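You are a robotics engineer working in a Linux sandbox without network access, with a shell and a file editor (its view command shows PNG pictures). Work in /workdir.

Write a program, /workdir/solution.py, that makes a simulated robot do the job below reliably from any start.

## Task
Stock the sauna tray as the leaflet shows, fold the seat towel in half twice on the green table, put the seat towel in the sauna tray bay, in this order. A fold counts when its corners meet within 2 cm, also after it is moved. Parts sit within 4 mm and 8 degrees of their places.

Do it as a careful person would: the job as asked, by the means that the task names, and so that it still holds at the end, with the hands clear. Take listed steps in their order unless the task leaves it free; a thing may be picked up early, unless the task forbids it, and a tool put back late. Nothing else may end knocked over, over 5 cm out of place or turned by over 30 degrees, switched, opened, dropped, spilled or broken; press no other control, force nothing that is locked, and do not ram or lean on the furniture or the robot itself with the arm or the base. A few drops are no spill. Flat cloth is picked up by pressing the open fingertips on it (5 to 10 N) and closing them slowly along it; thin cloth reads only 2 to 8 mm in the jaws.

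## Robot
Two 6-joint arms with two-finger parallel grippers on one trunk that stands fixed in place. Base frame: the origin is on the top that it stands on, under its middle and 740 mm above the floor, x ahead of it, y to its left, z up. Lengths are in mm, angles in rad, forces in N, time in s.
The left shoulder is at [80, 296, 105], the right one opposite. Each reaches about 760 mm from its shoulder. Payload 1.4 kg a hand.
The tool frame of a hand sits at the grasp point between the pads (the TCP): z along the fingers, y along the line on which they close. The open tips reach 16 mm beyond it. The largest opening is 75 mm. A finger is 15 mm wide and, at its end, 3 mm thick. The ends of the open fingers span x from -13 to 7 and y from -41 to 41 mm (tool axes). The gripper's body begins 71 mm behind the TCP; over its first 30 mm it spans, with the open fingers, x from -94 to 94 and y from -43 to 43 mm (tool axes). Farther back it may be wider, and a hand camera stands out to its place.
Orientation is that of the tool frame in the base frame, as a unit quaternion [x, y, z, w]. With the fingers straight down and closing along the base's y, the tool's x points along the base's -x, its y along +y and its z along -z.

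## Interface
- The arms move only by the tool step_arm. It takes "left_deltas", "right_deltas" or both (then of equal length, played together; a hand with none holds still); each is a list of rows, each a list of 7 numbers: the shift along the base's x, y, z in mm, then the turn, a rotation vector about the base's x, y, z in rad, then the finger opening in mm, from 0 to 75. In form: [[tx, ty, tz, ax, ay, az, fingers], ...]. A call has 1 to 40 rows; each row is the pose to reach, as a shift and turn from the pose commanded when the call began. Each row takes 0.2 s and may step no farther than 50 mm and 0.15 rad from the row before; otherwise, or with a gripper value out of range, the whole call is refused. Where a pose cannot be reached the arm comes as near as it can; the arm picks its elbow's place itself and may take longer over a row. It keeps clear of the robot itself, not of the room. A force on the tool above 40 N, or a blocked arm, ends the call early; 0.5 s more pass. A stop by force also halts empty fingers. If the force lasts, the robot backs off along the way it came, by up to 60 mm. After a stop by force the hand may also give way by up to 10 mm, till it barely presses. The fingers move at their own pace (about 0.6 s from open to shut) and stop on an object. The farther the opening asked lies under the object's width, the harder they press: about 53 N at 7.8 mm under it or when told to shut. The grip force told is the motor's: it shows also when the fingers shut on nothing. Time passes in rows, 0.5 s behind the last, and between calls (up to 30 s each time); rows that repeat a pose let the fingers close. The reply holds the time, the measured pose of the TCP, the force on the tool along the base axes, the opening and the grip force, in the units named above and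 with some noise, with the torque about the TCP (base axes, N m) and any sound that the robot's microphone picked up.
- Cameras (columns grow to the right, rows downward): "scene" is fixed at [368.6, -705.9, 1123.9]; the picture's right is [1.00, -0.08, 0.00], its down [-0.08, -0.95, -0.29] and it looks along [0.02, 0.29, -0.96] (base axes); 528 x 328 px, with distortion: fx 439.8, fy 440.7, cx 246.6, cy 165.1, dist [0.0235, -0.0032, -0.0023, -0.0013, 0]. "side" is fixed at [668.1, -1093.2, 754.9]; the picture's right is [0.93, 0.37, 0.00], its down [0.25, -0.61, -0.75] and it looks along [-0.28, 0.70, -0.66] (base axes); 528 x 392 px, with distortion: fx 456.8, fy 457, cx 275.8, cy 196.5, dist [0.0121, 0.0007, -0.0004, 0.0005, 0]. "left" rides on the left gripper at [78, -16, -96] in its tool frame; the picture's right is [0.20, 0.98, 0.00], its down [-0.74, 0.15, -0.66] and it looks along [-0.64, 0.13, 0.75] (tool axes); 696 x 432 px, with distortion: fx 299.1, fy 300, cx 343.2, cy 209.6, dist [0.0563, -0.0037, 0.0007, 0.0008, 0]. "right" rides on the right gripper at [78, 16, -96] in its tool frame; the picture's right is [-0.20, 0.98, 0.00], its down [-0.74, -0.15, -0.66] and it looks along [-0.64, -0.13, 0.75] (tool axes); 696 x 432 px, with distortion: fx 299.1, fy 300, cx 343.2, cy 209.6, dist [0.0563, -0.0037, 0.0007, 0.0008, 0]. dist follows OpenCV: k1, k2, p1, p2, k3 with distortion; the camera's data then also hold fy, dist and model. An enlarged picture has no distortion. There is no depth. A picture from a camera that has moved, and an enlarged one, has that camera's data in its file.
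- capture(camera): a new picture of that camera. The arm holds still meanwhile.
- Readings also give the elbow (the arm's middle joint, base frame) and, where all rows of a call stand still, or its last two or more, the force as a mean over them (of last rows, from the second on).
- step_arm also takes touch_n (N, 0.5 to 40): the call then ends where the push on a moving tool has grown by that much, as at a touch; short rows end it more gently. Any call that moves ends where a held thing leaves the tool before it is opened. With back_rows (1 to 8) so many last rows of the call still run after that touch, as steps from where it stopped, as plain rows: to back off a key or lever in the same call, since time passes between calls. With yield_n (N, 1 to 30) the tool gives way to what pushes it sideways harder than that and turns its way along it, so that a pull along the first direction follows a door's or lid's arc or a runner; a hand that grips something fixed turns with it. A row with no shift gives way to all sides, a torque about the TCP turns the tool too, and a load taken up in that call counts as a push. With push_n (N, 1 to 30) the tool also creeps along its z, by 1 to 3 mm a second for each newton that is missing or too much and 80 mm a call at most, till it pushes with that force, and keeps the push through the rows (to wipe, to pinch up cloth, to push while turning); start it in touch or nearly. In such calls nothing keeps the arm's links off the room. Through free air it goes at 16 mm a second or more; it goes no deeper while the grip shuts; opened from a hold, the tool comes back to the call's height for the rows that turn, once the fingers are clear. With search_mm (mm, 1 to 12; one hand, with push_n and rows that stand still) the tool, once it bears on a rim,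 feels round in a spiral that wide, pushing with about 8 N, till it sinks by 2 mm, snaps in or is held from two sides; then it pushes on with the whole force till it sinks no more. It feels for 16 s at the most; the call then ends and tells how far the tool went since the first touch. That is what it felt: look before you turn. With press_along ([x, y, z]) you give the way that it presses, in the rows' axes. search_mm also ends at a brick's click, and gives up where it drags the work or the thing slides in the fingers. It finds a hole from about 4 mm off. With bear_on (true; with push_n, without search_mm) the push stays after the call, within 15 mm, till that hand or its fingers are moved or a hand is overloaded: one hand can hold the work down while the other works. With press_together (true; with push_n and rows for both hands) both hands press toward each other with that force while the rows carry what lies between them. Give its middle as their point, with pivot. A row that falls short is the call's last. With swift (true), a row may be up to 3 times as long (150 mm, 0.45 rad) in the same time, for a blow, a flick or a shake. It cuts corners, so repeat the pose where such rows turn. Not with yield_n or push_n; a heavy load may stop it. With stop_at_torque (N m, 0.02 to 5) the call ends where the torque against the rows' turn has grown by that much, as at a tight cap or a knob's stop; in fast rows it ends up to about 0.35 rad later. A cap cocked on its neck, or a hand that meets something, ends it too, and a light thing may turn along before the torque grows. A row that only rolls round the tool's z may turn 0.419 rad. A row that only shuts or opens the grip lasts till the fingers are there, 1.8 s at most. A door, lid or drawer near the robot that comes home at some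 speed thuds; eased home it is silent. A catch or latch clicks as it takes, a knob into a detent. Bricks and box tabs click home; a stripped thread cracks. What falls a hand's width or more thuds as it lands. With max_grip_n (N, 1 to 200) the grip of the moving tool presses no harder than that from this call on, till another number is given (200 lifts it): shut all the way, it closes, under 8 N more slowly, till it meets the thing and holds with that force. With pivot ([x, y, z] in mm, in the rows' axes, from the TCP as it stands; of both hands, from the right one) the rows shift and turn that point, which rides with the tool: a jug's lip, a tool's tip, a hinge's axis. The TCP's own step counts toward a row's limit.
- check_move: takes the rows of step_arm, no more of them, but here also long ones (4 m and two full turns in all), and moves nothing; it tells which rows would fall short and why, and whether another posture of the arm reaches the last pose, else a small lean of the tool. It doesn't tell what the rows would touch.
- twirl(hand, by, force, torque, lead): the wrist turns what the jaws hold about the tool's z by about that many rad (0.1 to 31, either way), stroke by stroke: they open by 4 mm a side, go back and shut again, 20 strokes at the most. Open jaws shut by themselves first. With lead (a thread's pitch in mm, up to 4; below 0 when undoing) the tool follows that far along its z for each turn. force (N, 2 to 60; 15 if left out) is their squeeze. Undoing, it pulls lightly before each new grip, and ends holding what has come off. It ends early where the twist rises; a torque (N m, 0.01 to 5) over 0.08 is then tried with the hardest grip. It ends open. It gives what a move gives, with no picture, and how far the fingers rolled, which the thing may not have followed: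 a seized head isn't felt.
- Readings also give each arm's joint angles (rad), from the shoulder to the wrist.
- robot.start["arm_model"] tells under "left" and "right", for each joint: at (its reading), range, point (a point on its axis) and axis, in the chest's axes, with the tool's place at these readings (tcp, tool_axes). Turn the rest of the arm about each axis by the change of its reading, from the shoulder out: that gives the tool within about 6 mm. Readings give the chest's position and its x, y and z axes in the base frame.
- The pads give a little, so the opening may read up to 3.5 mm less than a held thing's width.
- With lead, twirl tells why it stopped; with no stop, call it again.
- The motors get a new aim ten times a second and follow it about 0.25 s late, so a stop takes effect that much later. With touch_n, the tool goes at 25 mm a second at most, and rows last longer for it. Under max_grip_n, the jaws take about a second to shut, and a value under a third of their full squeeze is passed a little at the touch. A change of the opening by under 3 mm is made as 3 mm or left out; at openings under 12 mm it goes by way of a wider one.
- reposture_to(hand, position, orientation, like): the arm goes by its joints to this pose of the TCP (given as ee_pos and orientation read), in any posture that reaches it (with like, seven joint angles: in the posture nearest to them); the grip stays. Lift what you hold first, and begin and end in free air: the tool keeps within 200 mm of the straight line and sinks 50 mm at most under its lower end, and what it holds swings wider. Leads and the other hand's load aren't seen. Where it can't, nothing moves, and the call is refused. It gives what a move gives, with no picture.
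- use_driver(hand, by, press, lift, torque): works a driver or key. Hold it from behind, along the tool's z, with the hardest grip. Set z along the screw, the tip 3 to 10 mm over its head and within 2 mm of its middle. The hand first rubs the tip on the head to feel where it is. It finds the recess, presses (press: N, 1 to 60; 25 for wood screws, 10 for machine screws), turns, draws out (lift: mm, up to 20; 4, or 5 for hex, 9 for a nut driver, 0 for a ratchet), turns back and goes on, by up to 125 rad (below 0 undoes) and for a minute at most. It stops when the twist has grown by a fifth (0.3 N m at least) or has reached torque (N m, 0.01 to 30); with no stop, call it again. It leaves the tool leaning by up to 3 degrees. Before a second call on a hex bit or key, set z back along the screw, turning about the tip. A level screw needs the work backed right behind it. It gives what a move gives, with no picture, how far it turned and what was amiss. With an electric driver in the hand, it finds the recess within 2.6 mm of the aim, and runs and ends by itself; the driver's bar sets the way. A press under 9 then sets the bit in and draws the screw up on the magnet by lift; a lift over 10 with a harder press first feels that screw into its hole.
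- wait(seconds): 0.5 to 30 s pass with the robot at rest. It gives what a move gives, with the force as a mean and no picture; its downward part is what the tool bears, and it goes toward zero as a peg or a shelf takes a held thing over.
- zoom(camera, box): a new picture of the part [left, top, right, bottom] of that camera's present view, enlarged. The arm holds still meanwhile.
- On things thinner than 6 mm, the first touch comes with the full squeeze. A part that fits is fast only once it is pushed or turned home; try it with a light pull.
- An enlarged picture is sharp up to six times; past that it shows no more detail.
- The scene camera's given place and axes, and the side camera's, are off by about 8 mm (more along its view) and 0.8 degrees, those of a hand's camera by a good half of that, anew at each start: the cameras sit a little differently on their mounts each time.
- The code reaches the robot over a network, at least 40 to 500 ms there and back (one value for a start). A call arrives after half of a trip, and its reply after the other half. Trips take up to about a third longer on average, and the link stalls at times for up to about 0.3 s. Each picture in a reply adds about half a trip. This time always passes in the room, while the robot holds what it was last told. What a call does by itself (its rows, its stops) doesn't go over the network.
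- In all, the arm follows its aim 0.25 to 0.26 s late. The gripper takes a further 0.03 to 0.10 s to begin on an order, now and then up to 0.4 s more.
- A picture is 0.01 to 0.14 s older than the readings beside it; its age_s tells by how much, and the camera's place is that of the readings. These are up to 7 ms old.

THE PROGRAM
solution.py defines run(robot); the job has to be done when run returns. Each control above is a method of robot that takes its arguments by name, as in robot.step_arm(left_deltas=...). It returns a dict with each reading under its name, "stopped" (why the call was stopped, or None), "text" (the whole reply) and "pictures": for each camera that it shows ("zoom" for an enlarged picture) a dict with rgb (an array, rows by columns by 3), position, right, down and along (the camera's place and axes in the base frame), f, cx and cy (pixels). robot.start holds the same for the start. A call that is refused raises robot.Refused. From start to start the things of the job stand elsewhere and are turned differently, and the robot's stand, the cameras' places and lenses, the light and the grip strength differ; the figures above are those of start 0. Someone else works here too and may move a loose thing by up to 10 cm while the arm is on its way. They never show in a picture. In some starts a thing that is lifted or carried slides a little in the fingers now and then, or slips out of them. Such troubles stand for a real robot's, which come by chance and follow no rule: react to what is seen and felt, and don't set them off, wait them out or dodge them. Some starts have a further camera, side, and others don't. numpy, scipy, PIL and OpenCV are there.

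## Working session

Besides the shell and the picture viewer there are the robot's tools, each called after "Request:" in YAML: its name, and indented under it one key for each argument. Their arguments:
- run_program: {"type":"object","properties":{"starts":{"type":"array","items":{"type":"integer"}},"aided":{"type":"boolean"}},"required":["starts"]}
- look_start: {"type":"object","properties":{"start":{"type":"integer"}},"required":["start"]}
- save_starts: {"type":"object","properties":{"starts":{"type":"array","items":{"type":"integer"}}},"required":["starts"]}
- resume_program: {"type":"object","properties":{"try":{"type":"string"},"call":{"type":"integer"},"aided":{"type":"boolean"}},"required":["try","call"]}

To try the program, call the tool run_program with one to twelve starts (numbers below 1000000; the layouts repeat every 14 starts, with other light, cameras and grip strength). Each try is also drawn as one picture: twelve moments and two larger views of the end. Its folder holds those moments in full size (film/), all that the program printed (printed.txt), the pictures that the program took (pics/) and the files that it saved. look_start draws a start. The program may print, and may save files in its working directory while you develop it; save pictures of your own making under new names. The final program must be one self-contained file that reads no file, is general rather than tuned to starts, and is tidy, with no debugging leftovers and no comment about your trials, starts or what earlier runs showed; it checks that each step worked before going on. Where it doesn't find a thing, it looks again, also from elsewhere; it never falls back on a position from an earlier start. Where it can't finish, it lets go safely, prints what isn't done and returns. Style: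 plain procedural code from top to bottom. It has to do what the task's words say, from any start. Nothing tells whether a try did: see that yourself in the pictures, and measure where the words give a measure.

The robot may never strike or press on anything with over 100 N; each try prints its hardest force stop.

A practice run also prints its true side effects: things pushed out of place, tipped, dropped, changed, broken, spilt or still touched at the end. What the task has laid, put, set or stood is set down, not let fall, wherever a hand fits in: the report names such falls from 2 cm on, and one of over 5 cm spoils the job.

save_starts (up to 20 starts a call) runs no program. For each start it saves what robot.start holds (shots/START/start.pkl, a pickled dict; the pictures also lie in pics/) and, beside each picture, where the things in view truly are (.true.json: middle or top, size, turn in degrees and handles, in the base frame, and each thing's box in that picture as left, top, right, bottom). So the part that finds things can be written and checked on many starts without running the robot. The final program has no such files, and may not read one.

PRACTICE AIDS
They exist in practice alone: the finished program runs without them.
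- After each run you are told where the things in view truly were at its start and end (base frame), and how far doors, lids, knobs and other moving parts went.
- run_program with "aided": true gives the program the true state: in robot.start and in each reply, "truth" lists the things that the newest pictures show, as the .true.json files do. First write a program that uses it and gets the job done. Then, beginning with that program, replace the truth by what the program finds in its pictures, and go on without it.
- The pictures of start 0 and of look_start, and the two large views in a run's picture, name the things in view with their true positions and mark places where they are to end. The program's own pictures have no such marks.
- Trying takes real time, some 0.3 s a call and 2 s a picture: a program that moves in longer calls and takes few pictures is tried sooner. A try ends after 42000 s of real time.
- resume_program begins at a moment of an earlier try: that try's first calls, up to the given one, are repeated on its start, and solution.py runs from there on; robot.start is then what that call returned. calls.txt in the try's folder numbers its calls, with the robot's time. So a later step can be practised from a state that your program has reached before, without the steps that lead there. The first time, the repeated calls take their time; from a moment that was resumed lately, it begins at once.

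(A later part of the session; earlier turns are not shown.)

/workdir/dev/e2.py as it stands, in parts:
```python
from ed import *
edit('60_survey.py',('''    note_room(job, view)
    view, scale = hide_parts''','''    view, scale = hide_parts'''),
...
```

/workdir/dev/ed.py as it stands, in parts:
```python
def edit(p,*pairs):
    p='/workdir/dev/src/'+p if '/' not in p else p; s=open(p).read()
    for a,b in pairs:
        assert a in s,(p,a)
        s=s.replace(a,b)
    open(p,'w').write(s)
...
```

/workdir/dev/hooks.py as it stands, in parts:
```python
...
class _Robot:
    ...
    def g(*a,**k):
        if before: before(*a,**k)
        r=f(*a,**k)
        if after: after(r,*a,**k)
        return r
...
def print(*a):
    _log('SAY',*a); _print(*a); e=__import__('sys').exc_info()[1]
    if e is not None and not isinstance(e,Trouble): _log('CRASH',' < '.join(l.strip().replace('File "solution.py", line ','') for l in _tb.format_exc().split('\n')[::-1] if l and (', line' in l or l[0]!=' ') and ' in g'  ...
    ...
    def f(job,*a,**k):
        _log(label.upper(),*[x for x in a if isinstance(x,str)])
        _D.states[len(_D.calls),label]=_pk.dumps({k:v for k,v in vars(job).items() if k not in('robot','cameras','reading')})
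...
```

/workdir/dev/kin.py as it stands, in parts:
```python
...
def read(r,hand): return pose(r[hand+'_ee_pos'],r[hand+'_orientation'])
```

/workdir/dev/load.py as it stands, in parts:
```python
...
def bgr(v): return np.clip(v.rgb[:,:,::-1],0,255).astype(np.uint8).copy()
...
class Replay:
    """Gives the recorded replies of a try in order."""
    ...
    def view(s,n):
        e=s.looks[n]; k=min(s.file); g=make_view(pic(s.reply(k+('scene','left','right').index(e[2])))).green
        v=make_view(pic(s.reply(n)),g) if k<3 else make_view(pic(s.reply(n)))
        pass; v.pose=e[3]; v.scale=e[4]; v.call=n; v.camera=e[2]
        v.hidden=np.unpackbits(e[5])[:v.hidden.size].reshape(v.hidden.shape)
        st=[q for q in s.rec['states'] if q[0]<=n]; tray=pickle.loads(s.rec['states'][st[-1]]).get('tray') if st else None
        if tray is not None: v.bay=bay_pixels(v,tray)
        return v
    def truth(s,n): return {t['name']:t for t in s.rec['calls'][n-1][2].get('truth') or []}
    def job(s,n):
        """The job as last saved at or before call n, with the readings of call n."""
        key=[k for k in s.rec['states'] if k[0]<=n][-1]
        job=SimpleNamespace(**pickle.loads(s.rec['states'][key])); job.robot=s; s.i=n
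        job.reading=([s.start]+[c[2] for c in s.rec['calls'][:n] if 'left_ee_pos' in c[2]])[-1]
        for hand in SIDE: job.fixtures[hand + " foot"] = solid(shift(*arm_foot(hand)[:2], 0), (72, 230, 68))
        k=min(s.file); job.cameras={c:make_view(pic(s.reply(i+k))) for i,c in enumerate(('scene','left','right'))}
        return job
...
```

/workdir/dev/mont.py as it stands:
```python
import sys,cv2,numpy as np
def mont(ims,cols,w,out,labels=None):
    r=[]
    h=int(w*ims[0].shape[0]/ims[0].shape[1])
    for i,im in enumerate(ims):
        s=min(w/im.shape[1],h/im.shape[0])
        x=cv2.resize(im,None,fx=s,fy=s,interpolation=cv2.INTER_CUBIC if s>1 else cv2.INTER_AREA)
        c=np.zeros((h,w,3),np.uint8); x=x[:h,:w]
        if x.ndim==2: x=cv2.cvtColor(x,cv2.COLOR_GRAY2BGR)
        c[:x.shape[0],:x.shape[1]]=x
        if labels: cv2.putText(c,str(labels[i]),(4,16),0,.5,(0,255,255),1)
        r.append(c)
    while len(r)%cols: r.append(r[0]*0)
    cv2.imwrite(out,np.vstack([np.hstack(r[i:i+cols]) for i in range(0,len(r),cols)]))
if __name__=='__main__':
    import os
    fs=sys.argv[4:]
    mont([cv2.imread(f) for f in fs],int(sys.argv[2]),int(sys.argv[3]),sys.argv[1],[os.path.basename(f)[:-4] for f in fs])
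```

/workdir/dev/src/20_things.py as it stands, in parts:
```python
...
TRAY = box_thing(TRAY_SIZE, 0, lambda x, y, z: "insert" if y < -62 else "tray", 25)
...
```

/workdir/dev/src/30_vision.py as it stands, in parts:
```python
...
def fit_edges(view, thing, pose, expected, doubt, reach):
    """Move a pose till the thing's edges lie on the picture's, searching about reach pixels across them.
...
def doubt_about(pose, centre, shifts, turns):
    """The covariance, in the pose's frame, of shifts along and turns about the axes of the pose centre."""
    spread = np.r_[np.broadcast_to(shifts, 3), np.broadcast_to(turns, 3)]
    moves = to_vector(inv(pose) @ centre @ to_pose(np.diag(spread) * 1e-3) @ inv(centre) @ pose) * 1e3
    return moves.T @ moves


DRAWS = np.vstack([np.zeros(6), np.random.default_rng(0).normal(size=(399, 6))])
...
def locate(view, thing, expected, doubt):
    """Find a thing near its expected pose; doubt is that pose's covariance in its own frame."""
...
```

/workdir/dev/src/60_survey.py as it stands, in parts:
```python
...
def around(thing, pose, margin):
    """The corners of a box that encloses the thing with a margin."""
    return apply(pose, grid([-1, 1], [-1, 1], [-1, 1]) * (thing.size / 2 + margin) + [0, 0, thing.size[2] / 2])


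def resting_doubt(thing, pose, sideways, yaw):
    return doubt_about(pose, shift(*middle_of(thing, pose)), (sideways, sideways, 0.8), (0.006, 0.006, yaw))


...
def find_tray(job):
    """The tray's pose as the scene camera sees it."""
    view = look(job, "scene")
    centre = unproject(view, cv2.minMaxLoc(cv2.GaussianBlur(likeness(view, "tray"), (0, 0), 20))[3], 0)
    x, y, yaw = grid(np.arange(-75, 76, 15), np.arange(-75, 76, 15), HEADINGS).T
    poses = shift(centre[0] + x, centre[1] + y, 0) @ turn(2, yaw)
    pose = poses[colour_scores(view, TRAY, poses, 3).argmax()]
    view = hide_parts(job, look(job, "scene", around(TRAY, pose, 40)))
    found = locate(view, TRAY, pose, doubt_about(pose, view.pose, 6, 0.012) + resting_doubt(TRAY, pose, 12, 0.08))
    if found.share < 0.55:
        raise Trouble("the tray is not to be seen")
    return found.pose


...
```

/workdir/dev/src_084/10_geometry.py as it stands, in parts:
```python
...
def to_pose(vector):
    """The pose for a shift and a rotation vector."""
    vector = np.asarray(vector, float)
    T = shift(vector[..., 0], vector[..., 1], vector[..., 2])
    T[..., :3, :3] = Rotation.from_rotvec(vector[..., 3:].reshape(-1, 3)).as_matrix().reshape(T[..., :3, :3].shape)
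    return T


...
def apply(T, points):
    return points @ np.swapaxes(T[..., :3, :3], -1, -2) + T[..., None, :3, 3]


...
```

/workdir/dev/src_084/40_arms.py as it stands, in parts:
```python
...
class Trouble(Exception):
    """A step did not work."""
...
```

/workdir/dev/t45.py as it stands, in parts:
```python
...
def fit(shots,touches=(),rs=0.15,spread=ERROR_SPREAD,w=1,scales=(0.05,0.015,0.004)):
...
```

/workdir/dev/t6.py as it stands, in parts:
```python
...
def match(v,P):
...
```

View /workdir/tmp/m.png

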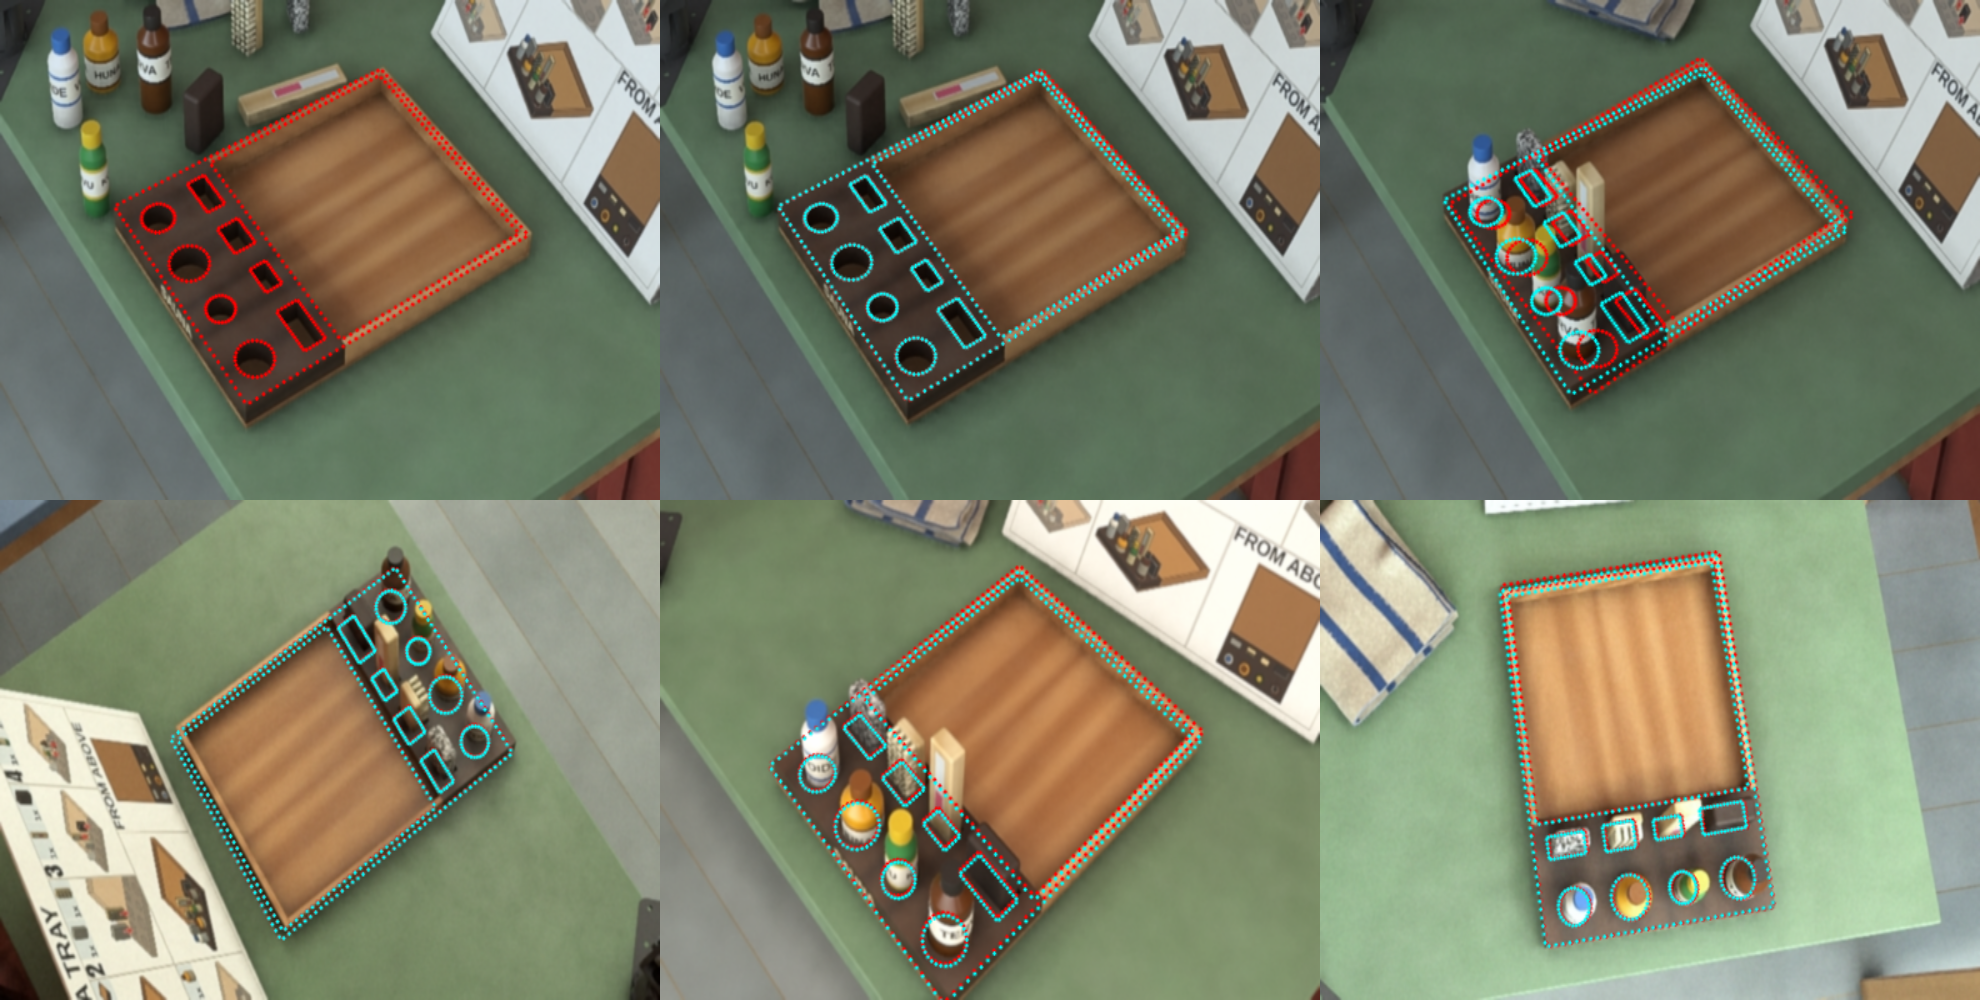

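```bash
cd /workdir; cat > dev/t155.py <<'EOF'
exec(open('/workdir/dev/load.py').read())
for d in sorted(glob.glob('/workdir/runs/077_*/rec.pkl')+glob.glob('/workdir/runs/08[2-4]_*/rec.pkl'))[int(sys.argv[1])::2]:
    run=d.split('/')[3]; R=Replay(run); last=None
    ev=[e for e in R.rec['events'] if e[0]=='locate' and e[2]=='tray' and R.looks[e[1]][2]=='scene']
    for e in ev[:1]+ev[1:][-1:]:
        if e[5].share>0.88: continue
        n=e[1]; job=R.job(n); v=R.view(n); v.hidden=np.unpackbits(e[6])[:v.hidden.size].reshape(v.hidden.shape); out=[]
        p=e[3]; doubt=e[4]; best=e[5].pose
        dev=lambda q:norm(around(TRAY,q,0)-around(TRAY,e[5].pose,0),axis=1).max()
        for sc in (0.5,0.3,0.3):
            t=time.time(); S=best@to_pose(sc*np.roll(DRAWS[:20],len(out),1)@np.linalg.cholesky(doubt).T)
            F=[fit_edges(v,TRAY,s,p,doubt,4) for s in S]; g=max(F,key=lambda f:f[2]); best=g[0]
            out.append('%.2f dev %.0f n%d %.1fs |'%(g[2],dev(g[0]),sum(f[2]>g[2]-0.02 for f in F),time.time()-t))
        print(run[9:],n,'old %.2f'%(e[5].share),'|',*out,flush=True)
EOF
python dev/t155.py 0 > tmp/a0.txt 2>&1 & python dev/t155.py 1 > tmp/a1.txt 2>&1; wait; sort tmp/a0.txt tmp/a1.txt
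```

```text
159 468 old 0.69 | 0.89 dev 10 n6 0.6s | 0.89 dev 10 n17 0.6s | 0.89 dev 10 n17 0.7s |
166 12 old 0.87 | 0.87 dev 0 n6 0.6s | 0.87 dev 0 n16 0.7s | 0.87 dev 0 n19 0.7s |
166 517 old 0.85 | 0.85 dev 0 n3 0.7s | 0.85 dev 0 n12 0.6s | 0.85 dev 0 n15 0.6s |
167 11 old 0.87 | 0.87 dev 0 n8 0.7s | 0.87 dev 0 n17 0.7s | 0.87 dev 0 n19 0.8s |
168 659 old 0.86 | 0.87 dev 1 n3 0.7s | 0.90 dev 4 n1 0.6s | 0.86 dev 0 n16 0.6s |
171 560 old 0.61 | 0.94 dev 12 n1 0.6s | 0.94 dev 12 n11 0.6s | 0.94 dev 12 n16 0.6s |
172 12 old 0.86 | 0.86 dev 0 n6 0.8s | 0.86 dev 0 n14 0.8s | 0.86 dev 0 n19 0.8s |
172 823 old 0.82 | 0.82 dev 0 n3 0.7s | 0.82 dev 0 n12 0.7s | 0.82 dev 0 n15 0.7s |
175 601 old 0.86 | 0.92 dev 8 n4 0.8s | 0.92 dev 8 n10 0.8s | 0.92 dev 8 n14 0.8s |
176 12 old 0.86 | 0.86 dev 1 n4 0.7s | 0.86 dev 0 n12 0.8s | 0.86 dev 0 n13 0.8s |
176 287 old 0.80 | 0.80 dev 0 n2 0.8s | 0.80 dev 0 n12 0.8s | 0.80 dev 0 n14 0.7s |
177 12 old 0.86 | 0.86 dev 0 n3 0.7s | 0.86 dev 0 n8 0.7s | 0.86 dev 0 n12 0.6s |
177 478 old 0.55 | 0.85 dev 13 n2 0.7s | 0.85 dev 13 n6 0.7s | 0.85 dev 13 n9 0.7s |
178 446 old 0.70 | 0.95 dev 16 n5 0.8s | 0.95 dev 16 n9 0.7s | 0.95 dev 16 n15 0.7s |
179 592 old 0.64 | 0.97 dev 15 n1 0.7s | 0.97 dev 15 n13 0.7s | 0.97 dev 15 n15 0.7s |
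186 12 old 0.77 | 0.89 dev 17 n3 0.7s | 0.89 dev 17 n8 0.6s | 0.90 dev 17 n11 0.7s |
186 606 old 0.37 | 0.90 dev 22 n2 0.7s | 0.90 dev 22 n7 0.7s | 0.90 dev 22 n7 0.7s |
191 888 old 0.87 | 0.90 dev 13 n1 0.8s | 0.90 dev 13 n3 0.8s | 0.90 dev 13 n8 0.7s |
```

```bash
cd /workdir/dev && python - <<'EOF'
from ed import *
edit('60_survey.py',('''    found = locate(view, TRAY, pose, doubt_about(pose, view.pose, 6, 0.012) + resting_doubt(TRAY, pose, 12, 0.08))
    if found.share < 0.55:
        raise Trouble("the tray is not to be seen")
    return found.pose
''','''    doubt = doubt_about(pose, view.pose, 6, 0.012) + resting_doubt(TRAY, pose, 12, 0.08)
    best = locate(view, TRAY, pose, doubt).pose
    for turns, scale in enumerate((0.5, 0.4, 0.3)):
        starts = best @ to_pose(scale * np.roll(DRAWS[:20], turns, 1) @ np.linalg.cholesky(doubt).T)
        best, _, share = max((fit_edges(view, TRAY, start, pose, doubt, 4) for start in starts), key=lambda fit: fit[2])
    if share < 0.55:
        raise Trouble("the tray is not to be seen")
    return best
'''),('''    """The tray's pose as the scene camera sees it."""''','''    """The tray's pose as the scene camera sees it. Its parallel edges are easily confused, so the fit is begun from many sides."""'''))
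EOF
cd /workdir; sh dev/sum.sh 084 "SAY|CRASH|END|STACK|SIDES|STRETCH|CHOSE" 130 | head -120
```

```text
== /workdir/runs/084_start180/log.txt
149 t146 SAY Trying again: the pumice stone is no longer where it was.
286 t251 SAY Trying again: the pumice stone is not to be seen.
333 t287 SAY Trying again: the pumice stone is no longer where it was.
446 t368 SAY Trying again: the pumice stone is no longer where it was.
532 t434 SAY Trying again: the pumice stone is no longer where it was.
596 t491 SAY Stopped because the pumice stone is no longer where it was. Not done: the pumice stone is not stocked; the nail brush
596 t491 END cpu 236 rss 879 0
== /workdir/runs/084_start181/log.txt
213 t433 SAY Trying again: the birch bottle is no longer where it was.
343 t701 CHOSE {'left': '330 -34', 'right': '220 -284'}
386 t792 STRETCH
391 t803 STRETCH 305
446 t924 SIDES 339 346 201 197
446 t924 STACK fold1 top-bottom near 12 6 11 far 9 4 4
487 t1020 SIDES 170 177 202 192
487 t1020 STACK fold2 -3 -3 3 | 6 1 7 | 5 1 13 | -8 0 26 max 14
511 t1072 STACK prepat -5 -1 9 | 7 0 14 | 6 3 20 | -8 -2 30 max 15
519 t1091 STACK bay -4 -2 9 | 7 1 14 | 5 2 20 | -8 -1 30 max 15
520 t1091 SAY The tray is stocked, and the folded towel lies in its bay.
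520 t1091 END cpu 86 rss 442 8
== /workdir/runs/084_start185/log.txt
354 t600 CHOSE {'left': '360 -36', 'right': '193 -238'}
397 t674 STRETCH
403 t685 STRETCH 305
459 t783 SIDES 340 345 201 197
459 t783 STACK fold1 top-bottom near 13 0 6 far 12 4 3
504 t865 SIDES 170 184 202 194
504 t865 STACK fold2 0 1 3 | 12 7 6 | -0 -3 14 | -12 -5 24 max 27
525 t903 STACK prepat 1 3 9 | 11 2 14 | 1 -2 20 | -12 -3 27 max 24
535 t922 STACK bay 0 3 9 | 11 2 14 | 1 -2 20 | -11 -3 26 max 22
536 t922 SAY The tray is stocked, and the folded towel lies in its bay.
536 t922 END cpu 102 rss 430 8
== /workdir/runs/084_start186/log.txt
57 t89 SAY Trying again: the pumice stone is no longer where it was.
185 t281 SAY Trying again: the sand timer is no longer where it was.
207 t304 SAY Trying again: the sand timer is no longer where it was.
230 t328 SAY Trying again: the sand timer is no longer where it was.
253 t352 SAY Trying again: the sand timer is no longer where it was.
443 t672 CHOSE {'left': '326 27', 'right': '258 -250'}
482 t742 STRETCH
487 t750 STRETCH 311
544 t849 SIDES 340 336 200 186
544 t849 STACK fold1 top-bottom near 12 2 8 far 13 3 2
587 t930 SIDES 162 183 211 182
587 t930 STACK fold2 3 5 3 | 13 9 6 | -2 -5 14 | -14 -8 24 max 32
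590 t930 SAY Trying again: the tray is not to be seen.
593 t932 SIDES 162 183 211 181
593 t932 STACK fold2 3 5 3 | 13 9 6 | -2 -5 14 | -14 -8 24 max 32
596 t932 SAY Trying again: the tray is not to be seen.
598 t932 SIDES 162 183 212 183
598 t932 STACK fold2 3 5 3 | 13 9 6 | -2 -5 14 | -14 -8 24 max 32
601 t932 SAY Trying again: the tray is not to be seen.
603 t932 SIDES 163 182 211 182
603 t932 STACK fold2 3 5 3 | 13 9 6 | -2 -5 14 | -14 -8 24 max 32
606 t932 SAY Stopped because the tray is not to be seen. Not done: the towel is not laid in the bay.
606 t932 END cpu 124 rss 513 8
== /workdir/runs/084_start187/log.txt
305 t535 CHOSE {'left': '341 1', 'right': '244 -245'}
346 t610 STRETCH
352 t620 STRETCH 309
369 t660 CHOSE {'left': '357 105', 'right': '316 -83'}
416 t745 STRETCH
423 t758 STRETCH 285
441 t803 CHOSE {'left': '273 13', 'right': '290 -203'}
483 t883 STRETCH
486 t889 SAY Trying again: the left arm fell short of its goal.
487 t890 STRETCH
510 t944 CHOSE {'left': '181 -35', 'right': '397 -106'}
549 t1019 STRETCH
555 t1030 STRETCH 263
558 t1033 SAY Trying again: the towel is not to be seen.
560 t1040 STRETCH
563 t1046 STRETCH 261
586 t1108 CHOSE {'left': '457 8', 'right': '437 -205'}
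631 t1191 STRETCH
643 t1213 STRETCH 417
658 t1252 CHOSE {'left': '253 189', 'right': '408 -126'}
703 t1332 STRETCH
714 t1351 STRETCH 507
729 t1392 CHOSE {'left': '208 129', 'right': '369 -145'}
770 t1466 STRETCH
778 t1480 STRETCH 386
783 t1492 SAY Trying again: the towel would not lie flat.
794 t1520 CHOSE {'left': '257 190', 'right': '345 -91'}
833 t1594 STRETCH
838 t1603 STRETCH 304
841 t1606 SAY Trying again: the towel is not to be seen.
843 t1613 STRETCH
847 t1620 STRETCH 292
870 t1677 CHOSE {'left': '460 -13', 'right': '252 -207'}
915 t1757 STRETCH
920 t1766 STRETCH 313
977 t1869 SIDES 340 347 198 189
977 t1869 STACK fold1 top-bottom near 15 -4 10 far 9 3 1
1024 t1956 SIDES 170 172 202 192
1024 t1956 STACK fold2 1 3 3 | 11 9 6 | 3 -7 14 | -15 -6 24 max 30
1043 t1994 SAY Trying again: the towel slipped out of the fingers.
1065 t2051 SAY Trying again: the fold is not even.
1074 t2070 CHOSE {'left': '318 19', 'right': '427 -171'}
1136 t2181 STRETCH
1141 t2190 STRETCH 205
1148 t2202 CRASH SystemError: call cap < 2793, in _cap < 2374, in spread < 2521, in fold_towel < 2581, in finish_towel < 2591, in 
1148 t2202 END cpu 109 rss 442 8
== /workdir/runs/084_start189/log.txt
299 t546 CHOSE {'left': '404 -52', 'right': '247 -288'}
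337 t622 STRETCH
342 t630 STRETCH 304
394 t732 SIDES 339 338 198 190
394 t732 STACK fold1 top-bottom near 10 7 10 far 9 3 5
434 t816 SIDES 162 178 204 184
434 t816 STACK fold2 3 -1 3 | 12 3 7 | -4 -1 15 | -11 -1 28 max 23
452 t854 SAY Trying again: the towel slipped out of the fingers.
474 t914 SAY Trying again: the fold is not even.
483 t934 CHOSE {'left': '330 19', 'right': '420 -180'}
522 t1014 STRETCH
527 t1023 STRETCH 222
545 t1069 CHOSE {'left': '266 82', 'right': '262 -206'}
584 t1147 STRETCH
589 t1156 STRETCH 300
```

```bash
cd /workdir; cat > dev/t157.py <<'EOF'
exec(open('/workdir/dev/load.py').read())
import re
ims=[];labs=[]
for d in sorted(glob.glob('/workdir/runs/084_*/rec.pkl')):
    run=d.split('/')[3]; R=Replay(run); L=open(d[:-7]+'log.txt').read().split('\n')
    for i,l in enumerate(L):
        m=re.match(r'(\d+) t\d+ STRETCH (\d+)',l)
        if not m: continue
        n=int(m[1]); job=R.job(n)
        es=[e for e in R.rec['events'] if e[0]=='outline' and n<e[1]<=n+3]
        if es:
            p=apply(inv(job.desk),es[0][2][:,:3]); t=R.truth(es[0][1]).get('seat towel')
            print(run,n,m[2],'minx %.0f'%p[:,0].min(),'true',es[0][2][p[:,0].argmin(),3], np.round(apply(inv(job.desk),np.array(t['own_corners']))).tolist() if t else '')
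        if n+2 in R.looks and len(ims)<16:
            for k in (2,3): ims.append(bgr(R.view(n+k))); labs.append(run[9:]+' %d'%(n+k))
mont(ims,4,480,'/workdir/tmp/m.png',labs)
EOF
python dev/t157.py
```

```text
084_start181 391 305 minx 135 true 0.0 [[87.0, 151.0, 3.0], [101.0, -185.0, 3.0], [275.0, -150.0, 288.0], [270.0, 143.0, 282.0]]
084_start185 403 305 minx 112 true 0.0 [[85.0, 153.0, 3.0], [100.0, -182.0, 3.0], [275.0, -153.0, 282.0], [277.0, 138.0, 275.0]]
084_start186 487 311 minx 137 true 0.0 [[88.0, 168.0, 3.0], [104.0, -167.0, 3.0], [277.0, -150.0, 280.0], [274.0, 150.0, 280.0]]
084_start187 352 309 minx 167 true 0.0 [[158.0, 21.0, 3.0], [266.0, -86.0, 94.0], [278.0, -151.0, 280.0], [274.0, 141.0, 281.0]]
084_start187 423 285 minx 243 true 1.0 [[271.0, -148.0, 274.0], [338.0, -90.0, 3.0], [331.0, 81.0, 37.0], [238.0, 88.0, 270.0]]
084_start187 920 313 minx 242 true 1.0 [[236.0, 123.0, 27.0], [291.0, -198.0, 79.0], [269.0, -157.0, 127.0], [260.0, 139.0, 175.0]]
084_start187 1141 205 minx 164 true 0.0 [[200.0, 76.0, 108.0], [154.0, 111.0, 3.0], [305.0, -189.0, 105.0], [328.0, -34.0, 218.0]]
084_start189 342 304 minx 153 true 0.0 [[86.0, 160.0, 3.0], [95.0, -174.0, 3.0], [275.0, -149.0, 282.0], [273.0, 144.0, 276.0]]
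084_start189 527 222 minx 184 true 0.0 [[287.0, 16.0, 97.0], [108.0, 53.0, 3.0], [354.0, -106.0, 127.0], [306.0, -13.0, 192.0]]
084_start189 589 300 minx 242 true 1.0 [[277.0, 22.0, 255.0], [265.0, 10.0, 167.0], [286.0, -52.0, 177.0], [240.0, -1.0, 7.0]]
084_start189 650 195 minx 184 true 0.0 [[300.0, -3.0, 138.0], [162.0, 100.0, 3.0], [318.0, 1.0, 117.0], [259.0, -37.0, 203.0]]
084_start189 718 272 minx 352 true 1.0 [[281.0, -23.0, 250.0], [271.0, 67.0, 181.0], [277.0, -43.0, 245.0], [327.0, -90.0, 3.0]]
084_start191 786 314 minx 106 true 1.0 [[69.0, 133.0, 3.0], [105.0, -199.0, 3.0], [272.0, -159.0, 283.0], [268.0, 150.0, 273.0]]
084_start191 1087 256 minx 233 true 0.0 [[312.0, -165.0, 131.0], [154.0, -89.0, 18.0], [261.0, 213.0, 108.0], [251.0, 43.0, 206.0]]
```

View /workdir/tmp/m.png

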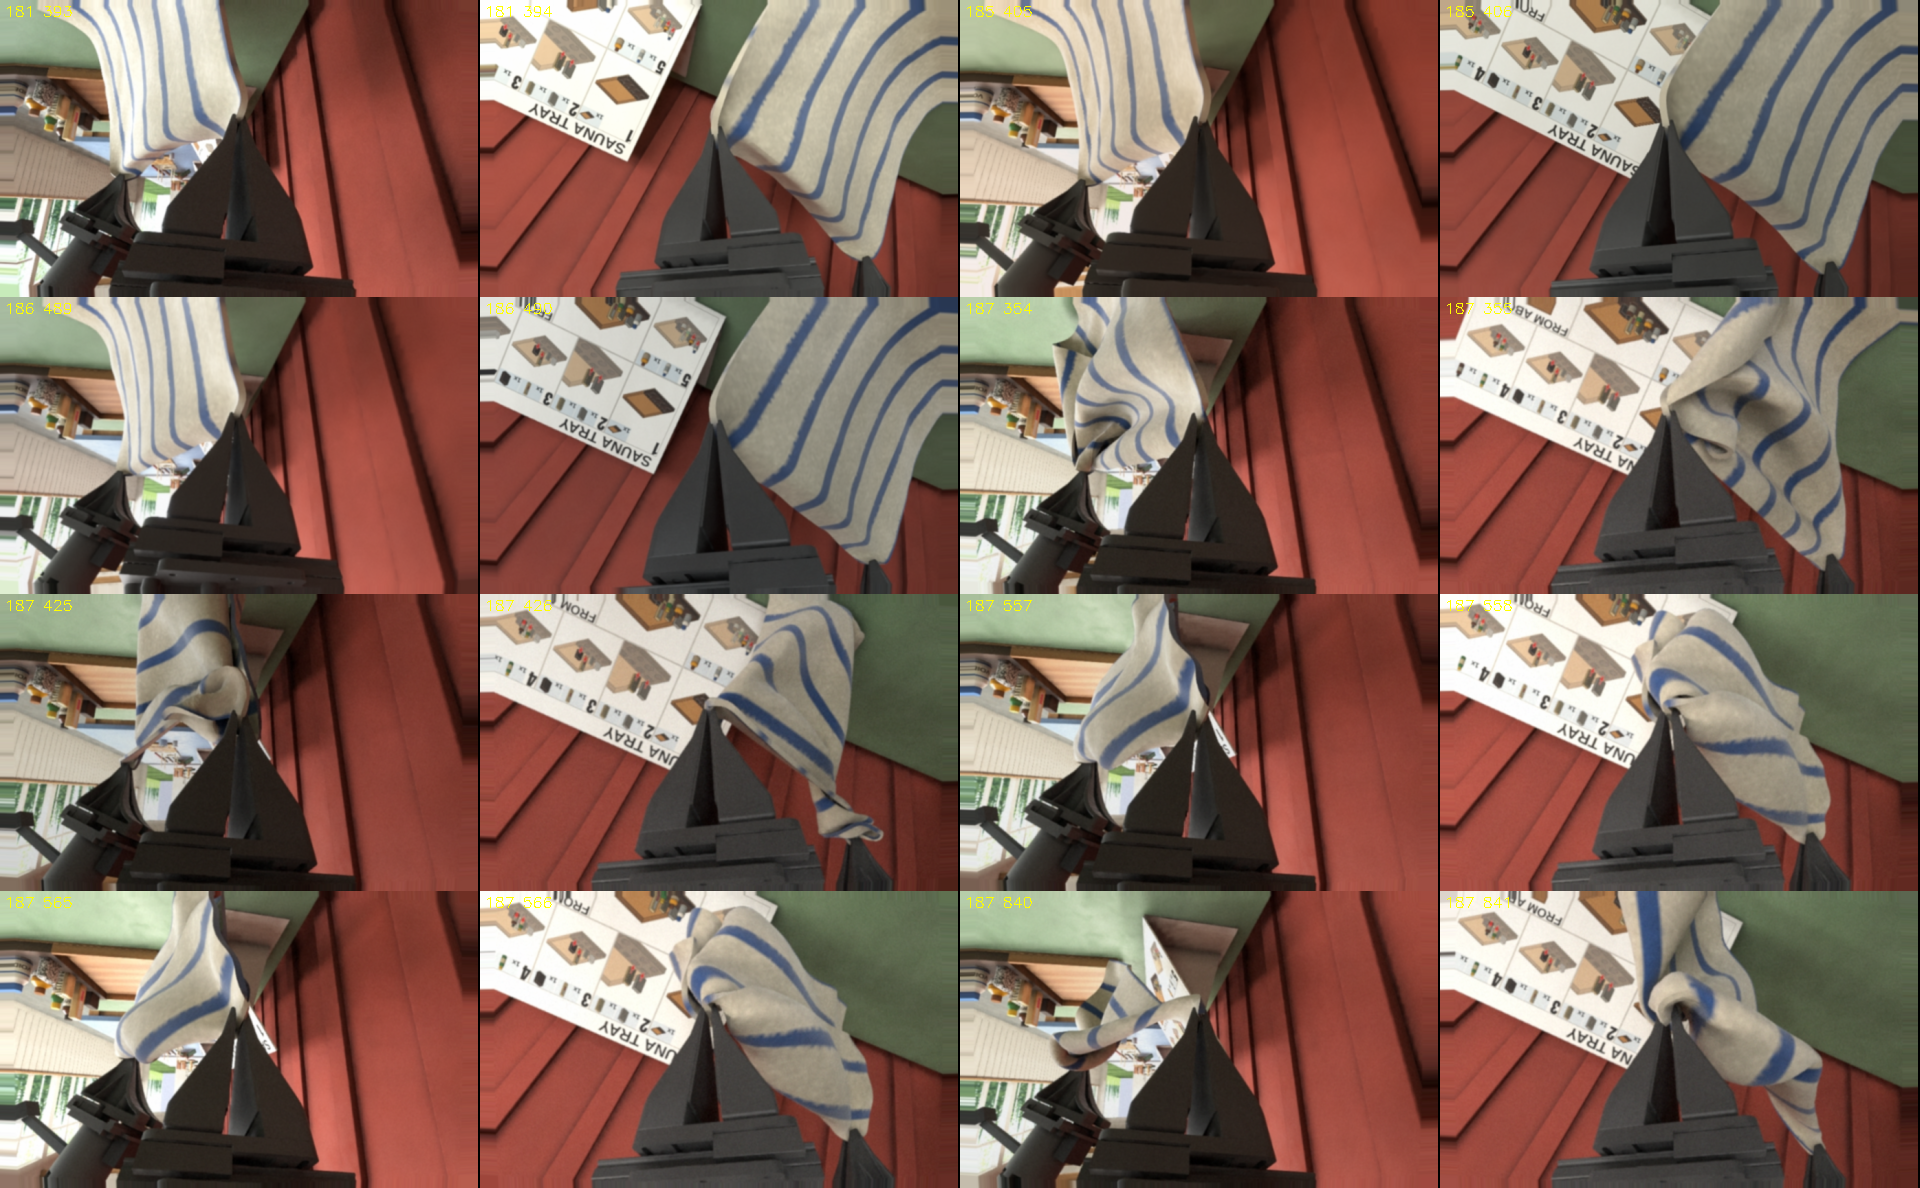

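```bash
cd /workdir; for r in 077_start159 083_start173 082_start173 084_start187; do [ -d runs/$r ] || continue; echo == $r; awk '/CHOSE/{c++} c==1' runs/$r/log.txt | grep -E "CHOSE|PLEAT|PINCHED|TOOK|STRETCH|outline|CLOSER" | head -16 | cut -c1-200; done; ls runs | grep -E "start(5|19|117|131|145|159|173|187)$"
```

```text
== 077_start159
340 t680 CHOSE {'left': '343 -5', 'right': '245 -244'}
343 t686  outline l343 284 TRUE 229 -116 3 | 138 -130 7 | 237 -246 4 | 341 -3 3 open 0.29
343 t686 CLOSER
348 t697 PINCHED left 3.1 -1.5 0.6 -0.2 yaw -4 lean 9
349 t697 TOOK left [3] -1 6 12 gap 3.1
353 t706  outline r353 360 TRUE 229 -116 3 | 138 -130 7 | 237 -246 4 | 338 -33 5 open 0.28
353 t706 CLOSER
358 t717 PINCHED right 2.3 -2.3 0.1 2.3 yaw -26 lean 9
359 t717 TOOK right [2] 1 -1 14 gap 2.3
362 t729 STRETCH
369 t744 STRETCH 320
379 t768  outline s379 564 TRUE 197 68 3 | 272 -260 3 | 478 -211 28 | 418 113 5 open 0.58
382 t775  outline l382 497 TRUE 197 68 3 | 272 -260 3 | 478 -211 28 | 418 113 5 open 0.58
382 t775 CLOSER
389 t788 PINCHED left 2.5 1.5 0.2 -0.2 yaw -131 lean 9
390 t788 TOOK left [0] -1 -4 2 gap 2.5
== 082_start173
721 t1194 CHOSE {'left': '343 -2', 'right': '244 -245'}
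724 t1201  outline l724 283 TRUE 229 -116 3 | 138 -131 6 | 237 -246 4 | 341 -3 3 open 0.28
724 t1201 CLOSER
739 t1231 PINCHED left 3.5 -2.6 0.1 -1.7 yaw -3 lean 9
740 t1231 TOOK left [3] -2 3 12 gap 3.5
744 t1242  outline r744 365 TRUE 229 -116 3 | 138 -131 6 | 237 -246 4 | 340 -34 4 open 0.28
744 t1242 CLOSER
758 t1271 PINCHED right 3.5 -0.1 3.0 0.6 yaw -28 lean 14
759 t1271 TOOK right [2] -1 -1 9 gap 3.5
762 t1284 STRETCH
768 t1296 STRETCH 304
778 t1322  outline s778 488 TRUE 317 -85 3 | 446 -120 8 | 481 -217 47 | 414 95 3 open 0.35
783 t1341  outline s778 r781 487 TRUE 317 -85 3 | 446 -120 8 | 481 -217 47 | 414 95 3 open 0.35
== 084_start187
305 t535 CHOSE {'left': '341 1', 'right': '244 -245'}
308 t540  outline l308 282 TRUE 229 -116 3 | 138 -130 7 | 237 -246 4 | 341 -3 3 open 0.28
308 t540 CLOSER
315 t554 PLEAT left 0.2
322 t564 PINCHED left 3.9 -3.1 1.1 -1.7 yaw -3 lean 9
323 t564 TOOK left [3] -9 0 13 gap 3.9
327 t572  outline r327 360 TRUE 229 -116 3 | 138 -130 7 | 237 -246 4 | 344 -31 4 open 0.28
327 t572 CLOSER
334 t586 PLEAT right 3.3
342 t598 PINCHED right 3.4 1.0 3.4 0.9 yaw -26 lean 14
343 t598 TOOK right [2] -1 0 10 gap 3.4
346 t610 STRETCH
352 t620 STRETCH 309
355 t624  outline l354 r355 1299 TRUE 301 -68 3 | 428 -151 94 | 452 -213 280 | 390 73 281 open 0.23
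364 t643  outline s364 467 TRUE 311 -84 3 | 451 -124 8 | 468 -218 36 | 423 97 16 open 0.29
369 t660  outline s364 r367 469 TRUE 311 -84 3 | 451 -124 8 | 468 -218 36 | 423 97 16 open 0.29
061_start117
065_start117
070_start145
077_start159
078_start159
082_start173
084_start187
```

```bash
cd /workdir; cat > dev/t158.py <<'EOF'
exec(open('/workdir/dev/load.py').read())
ims=[];labs=[]
for run,ns in [('084_start187',[303,327,354,355,364,367]),('082_start173',[778,781]),('077_start159',[379])]:
    R=Replay(run)
    for n in ns:
        if n in R.file: ims.append(cv2.imread(R.file[n])); labs.append(run[9:]+' %d'%n)
mont(ims,3,660,'/workdir/tmp/m.png',labs)
EOF
python dev/t158.py; for r in 070_start145 078_start159 065_start117; do grep -E "STRETCH [0-9]|CHOSE" runs/$r/log.txt | head -4; done; sed -n '/^359 t717 TOOK/,/^379/p' runs/077_start159/log.txt | cut -c1-130;  sed -n '/^343 t598 TOOK/,/^353/p' runs/084_start187/log.txt | cut -c1-130
```

```text
359 t717 TOOK right [2] 1 -1 14 gap 2.3
359 t717 LAY_OUT
360 t722   step l 20 d -32.8 13.8 157.6 at 305 -11 173 F 2 -2 2 gap 2.9 52.7  
360 t722   step r 20 d -11.6 3.1 152.5 at 239 -214 178 F 2 0 0 gap 2.2 52.8  
361 t727   step l 20 d -85.0 20.4 192.0 at 222 8 364 F -0 0 -2 gap 2.9 52.8  
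361 t727   step r 20 d -10.3 8.8 198.4 at 227 -206 374 F -0 0 -2 gap 2.2 53.0  
362 t729   step l 4 d -19.3 2.2 38.8 at 203 12 401 F 1 0 -1 gap 2.9 53.2  
362 t729   step r 4 d 0.1 4.8 43.8 at 226 -201 419 F 1 -1 -1 gap 2.2 52.5  
362 t729 STRETCH
363 t732   step l 9 d -4.0 12.2 2.1 at 196 23 404 F 1 0 2 gap 2.9 52.5  
363 t732   step r 9 d 4.5 -14.5 -2.7 at 232 -214 418 F 1 -1 1 gap 2.2 52.9  
364 t734   step l 5 d 0.3 14.0 -0.5 at 198 37 405 F 1 1 -2 gap 2.9 53.2  
364 t734   step r 5 d 2.0 -14.1 -2.2 at 234 -228 415 F 1 0 -1 gap 2.2 53.0  
365 t736   step l 5 d -4.4 13.7 -1.7 at 194 50 404 F 0 -0 1 gap 2.9 52.7  
365 t736   step r 5 d 3.0 -13.4 0.7 at 238 -242 416 F -0 -0 -0 gap 2.2 53.0  
366 t738   step l 5 d -2.4 13.4 -1.2 at 190 63 402 F 1 -2 0 gap 2.9 52.9  
366 t738   step r 5 d 2.5 -14.3 -0.8 at 240 -254 415 F 0 -1 0 gap 2.2 53.1  
367 t740   step l 6 d -2.3 13.4 0.3 at 190 70 406 F 1 -4 -0 gap 2.9 53.2  
367 t740   step r 6 d 5.0 -13.9 -0.3 at 246 -260 415 F -0 4 -0 gap 2.2 53.2  
368 t742   step l 6 d -3.6 12.5 -3.6 at 190 75 409 F 2 -7 1 gap 2.9 52.9  
368 t742   step r 6 d 0.7 -15.4 0.2 at 248 -263 416 F 0 6 2 gap 2.2 52.7  
369 t744   step l 3 d 3.7 -23.0 -6.7 at 191 62 396 F -0 -1 0 gap 2.9 52.6  
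369 t744   step r 3 d -10.2 20.0 -0.1 at 238 -263 416 F -1 1 -0 gap 2.2 53.5  
369 t744 STRETCH 320
370 t748   step l 20 d 186.9 37.8 -226.1 at 378 98 168 F 2 -2 -0 gap 2.9 53.3  
370 t748   step r 20 d 201.2 41.9 -241.6 at 438 -222 175 F -1 0 -0 gap 2.2 52.8  
371 t752   step l 12 d 23.3 5.0 -134.2 at 400 104 34 F -2 -0 0 gap 2.9 53.0  
371 t752   step r 12 d 25.7 5.2 -134.2 at 464 -218 40 F -2 1 -0 gap 2.2 53.2  
372 t752 GRIP right [2] -4 3 12 gap 2.2
372 t752 LET_DOWN
373 t754   step l 4 d 14.9 12.8 3.0 at 413 120 36 F -1 0 0 gap 43.7 0.0  
373 t754   step r 4 d 19.2 -6.7 3.1 at 482 -227 44 F -1 0 -0 gap 43.9 0.0  
374 t756   step l 5 d -8.7 7.5 68.7 at 405 130 102 F 0 -1 -1 gap 43.7 0.0  
374 t756   step r 5 d -4.2 -11.9 68.2 at 478 -238 108 F 0 0 -1 gap 43.9 0.0  
375 t759   step l 10 d -238.6 71.2 182.3 at 165 200 287 F 0 1 1 gap 43.7 0.1  
376 t764   step r 20 d -296.7 -431.1 131.2 at 182 -670 242 F 0 -1 2 gap 43.9 0.0  
377 t768   step r 15 d -350.8 114.7 88.8 at -169 -554 329 F -1 -1 2 gap 43.9 0.1  
379 t768  outline s379 564 TRUE 197 68 3 | 272 -260 3 | 478 -211 28 | 418 113 5 open 0.58
343 t598 TOOK right [2] -1 0 10 gap 3.4
343 t598 LAY_OUT
344 t603   step l 20 d -31.7 12.0 154.7 at 308 -14 169 F -0 -0 -1 gap 3.9 52.9  
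344 t603   step r 20 d -11.4 3.4 148.4 at 240 -216 175 F 1 -1 -1 gap 3.1 49.3  
345 t608   step l 20 d -92.0 19.3 201.8 at 216 9 370 F 0 0 1 gap 3.6 53.0  
345 t608   step r 20 d -11.1 8.8 205.9 at 227 -207 379 F 0 -1 -1 gap 3.1 49.1  
346 t610   step l 4 d -13.3 -1.8 32.3 at 203 6 402 F 1 -1 -1 gap 3.6 53.1  
346 t610   step r 4 d 1.6 3.2 36.5 at 230 -206 415 F 0 -1 -1 gap 3.1 48.6  
346 t610 STRETCH
347 t612   step l 9 d -3.2 15.0 1.3 at 200 20 406 F -1 0 -1 gap 3.6 53.6  
347 t612   step r 9 d 2.2 -12.5 -0.7 at 232 -215 416 F 0 -1 -1 gap 3.1 49.6  
348 t614   step l 6 d -2.9 12.5 -3.4 at 197 34 402 F 0 1 -1 gap 3.6 53.6  
348 t614   step r 6 d 2.8 -14.8 -2.7 at 235 -230 414 F 2 -0 -1 gap 3.1 49.3  
349 t616   step l 5 d -3.2 12.7 0.3 at 194 47 401 F 0 -1 2 gap 3.6 52.7  
349 t616   step r 5 d 3.4 -14.4 -0.6 at 237 -244 413 F 0 -1 1 gap 3.1 49.2  
350 t617   step l 5 d -2.7 13.3 1.0 at 192 57 405 F 0 -2 1 gap 3.6 53.2  
350 t617   step r 5 d 4.6 -13.8 -0.9 at 243 -255 413 F -1 2 -0 gap 3.1 49.7  
351 t619   step l 5 d -3.0 13.8 -3.1 at 191 63 407 F 1 -5 1 gap 3.6 53.4  
351 t619   step r 5 d 1.8 -14.0 -0.4 at 246 -257 412 F -1 4 0 gap 3.1 48.8  
352 t620   step l 3 d 3.3 -19.2 -4.1 at 192 52 398 F -0 -0 -2 gap 3.6 53.2  
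352 t620   step r 3 d -7.9 15.6 0.2 at 237 -256 412 F -1 1 -2 gap 3.1 49.0  
352 t620 STRETCH 309
353 t624   step l 14 d 193.9 39.5 -116.3 at 383 91 282 F 0 -1 -0 gap 3.6 53.5  
```

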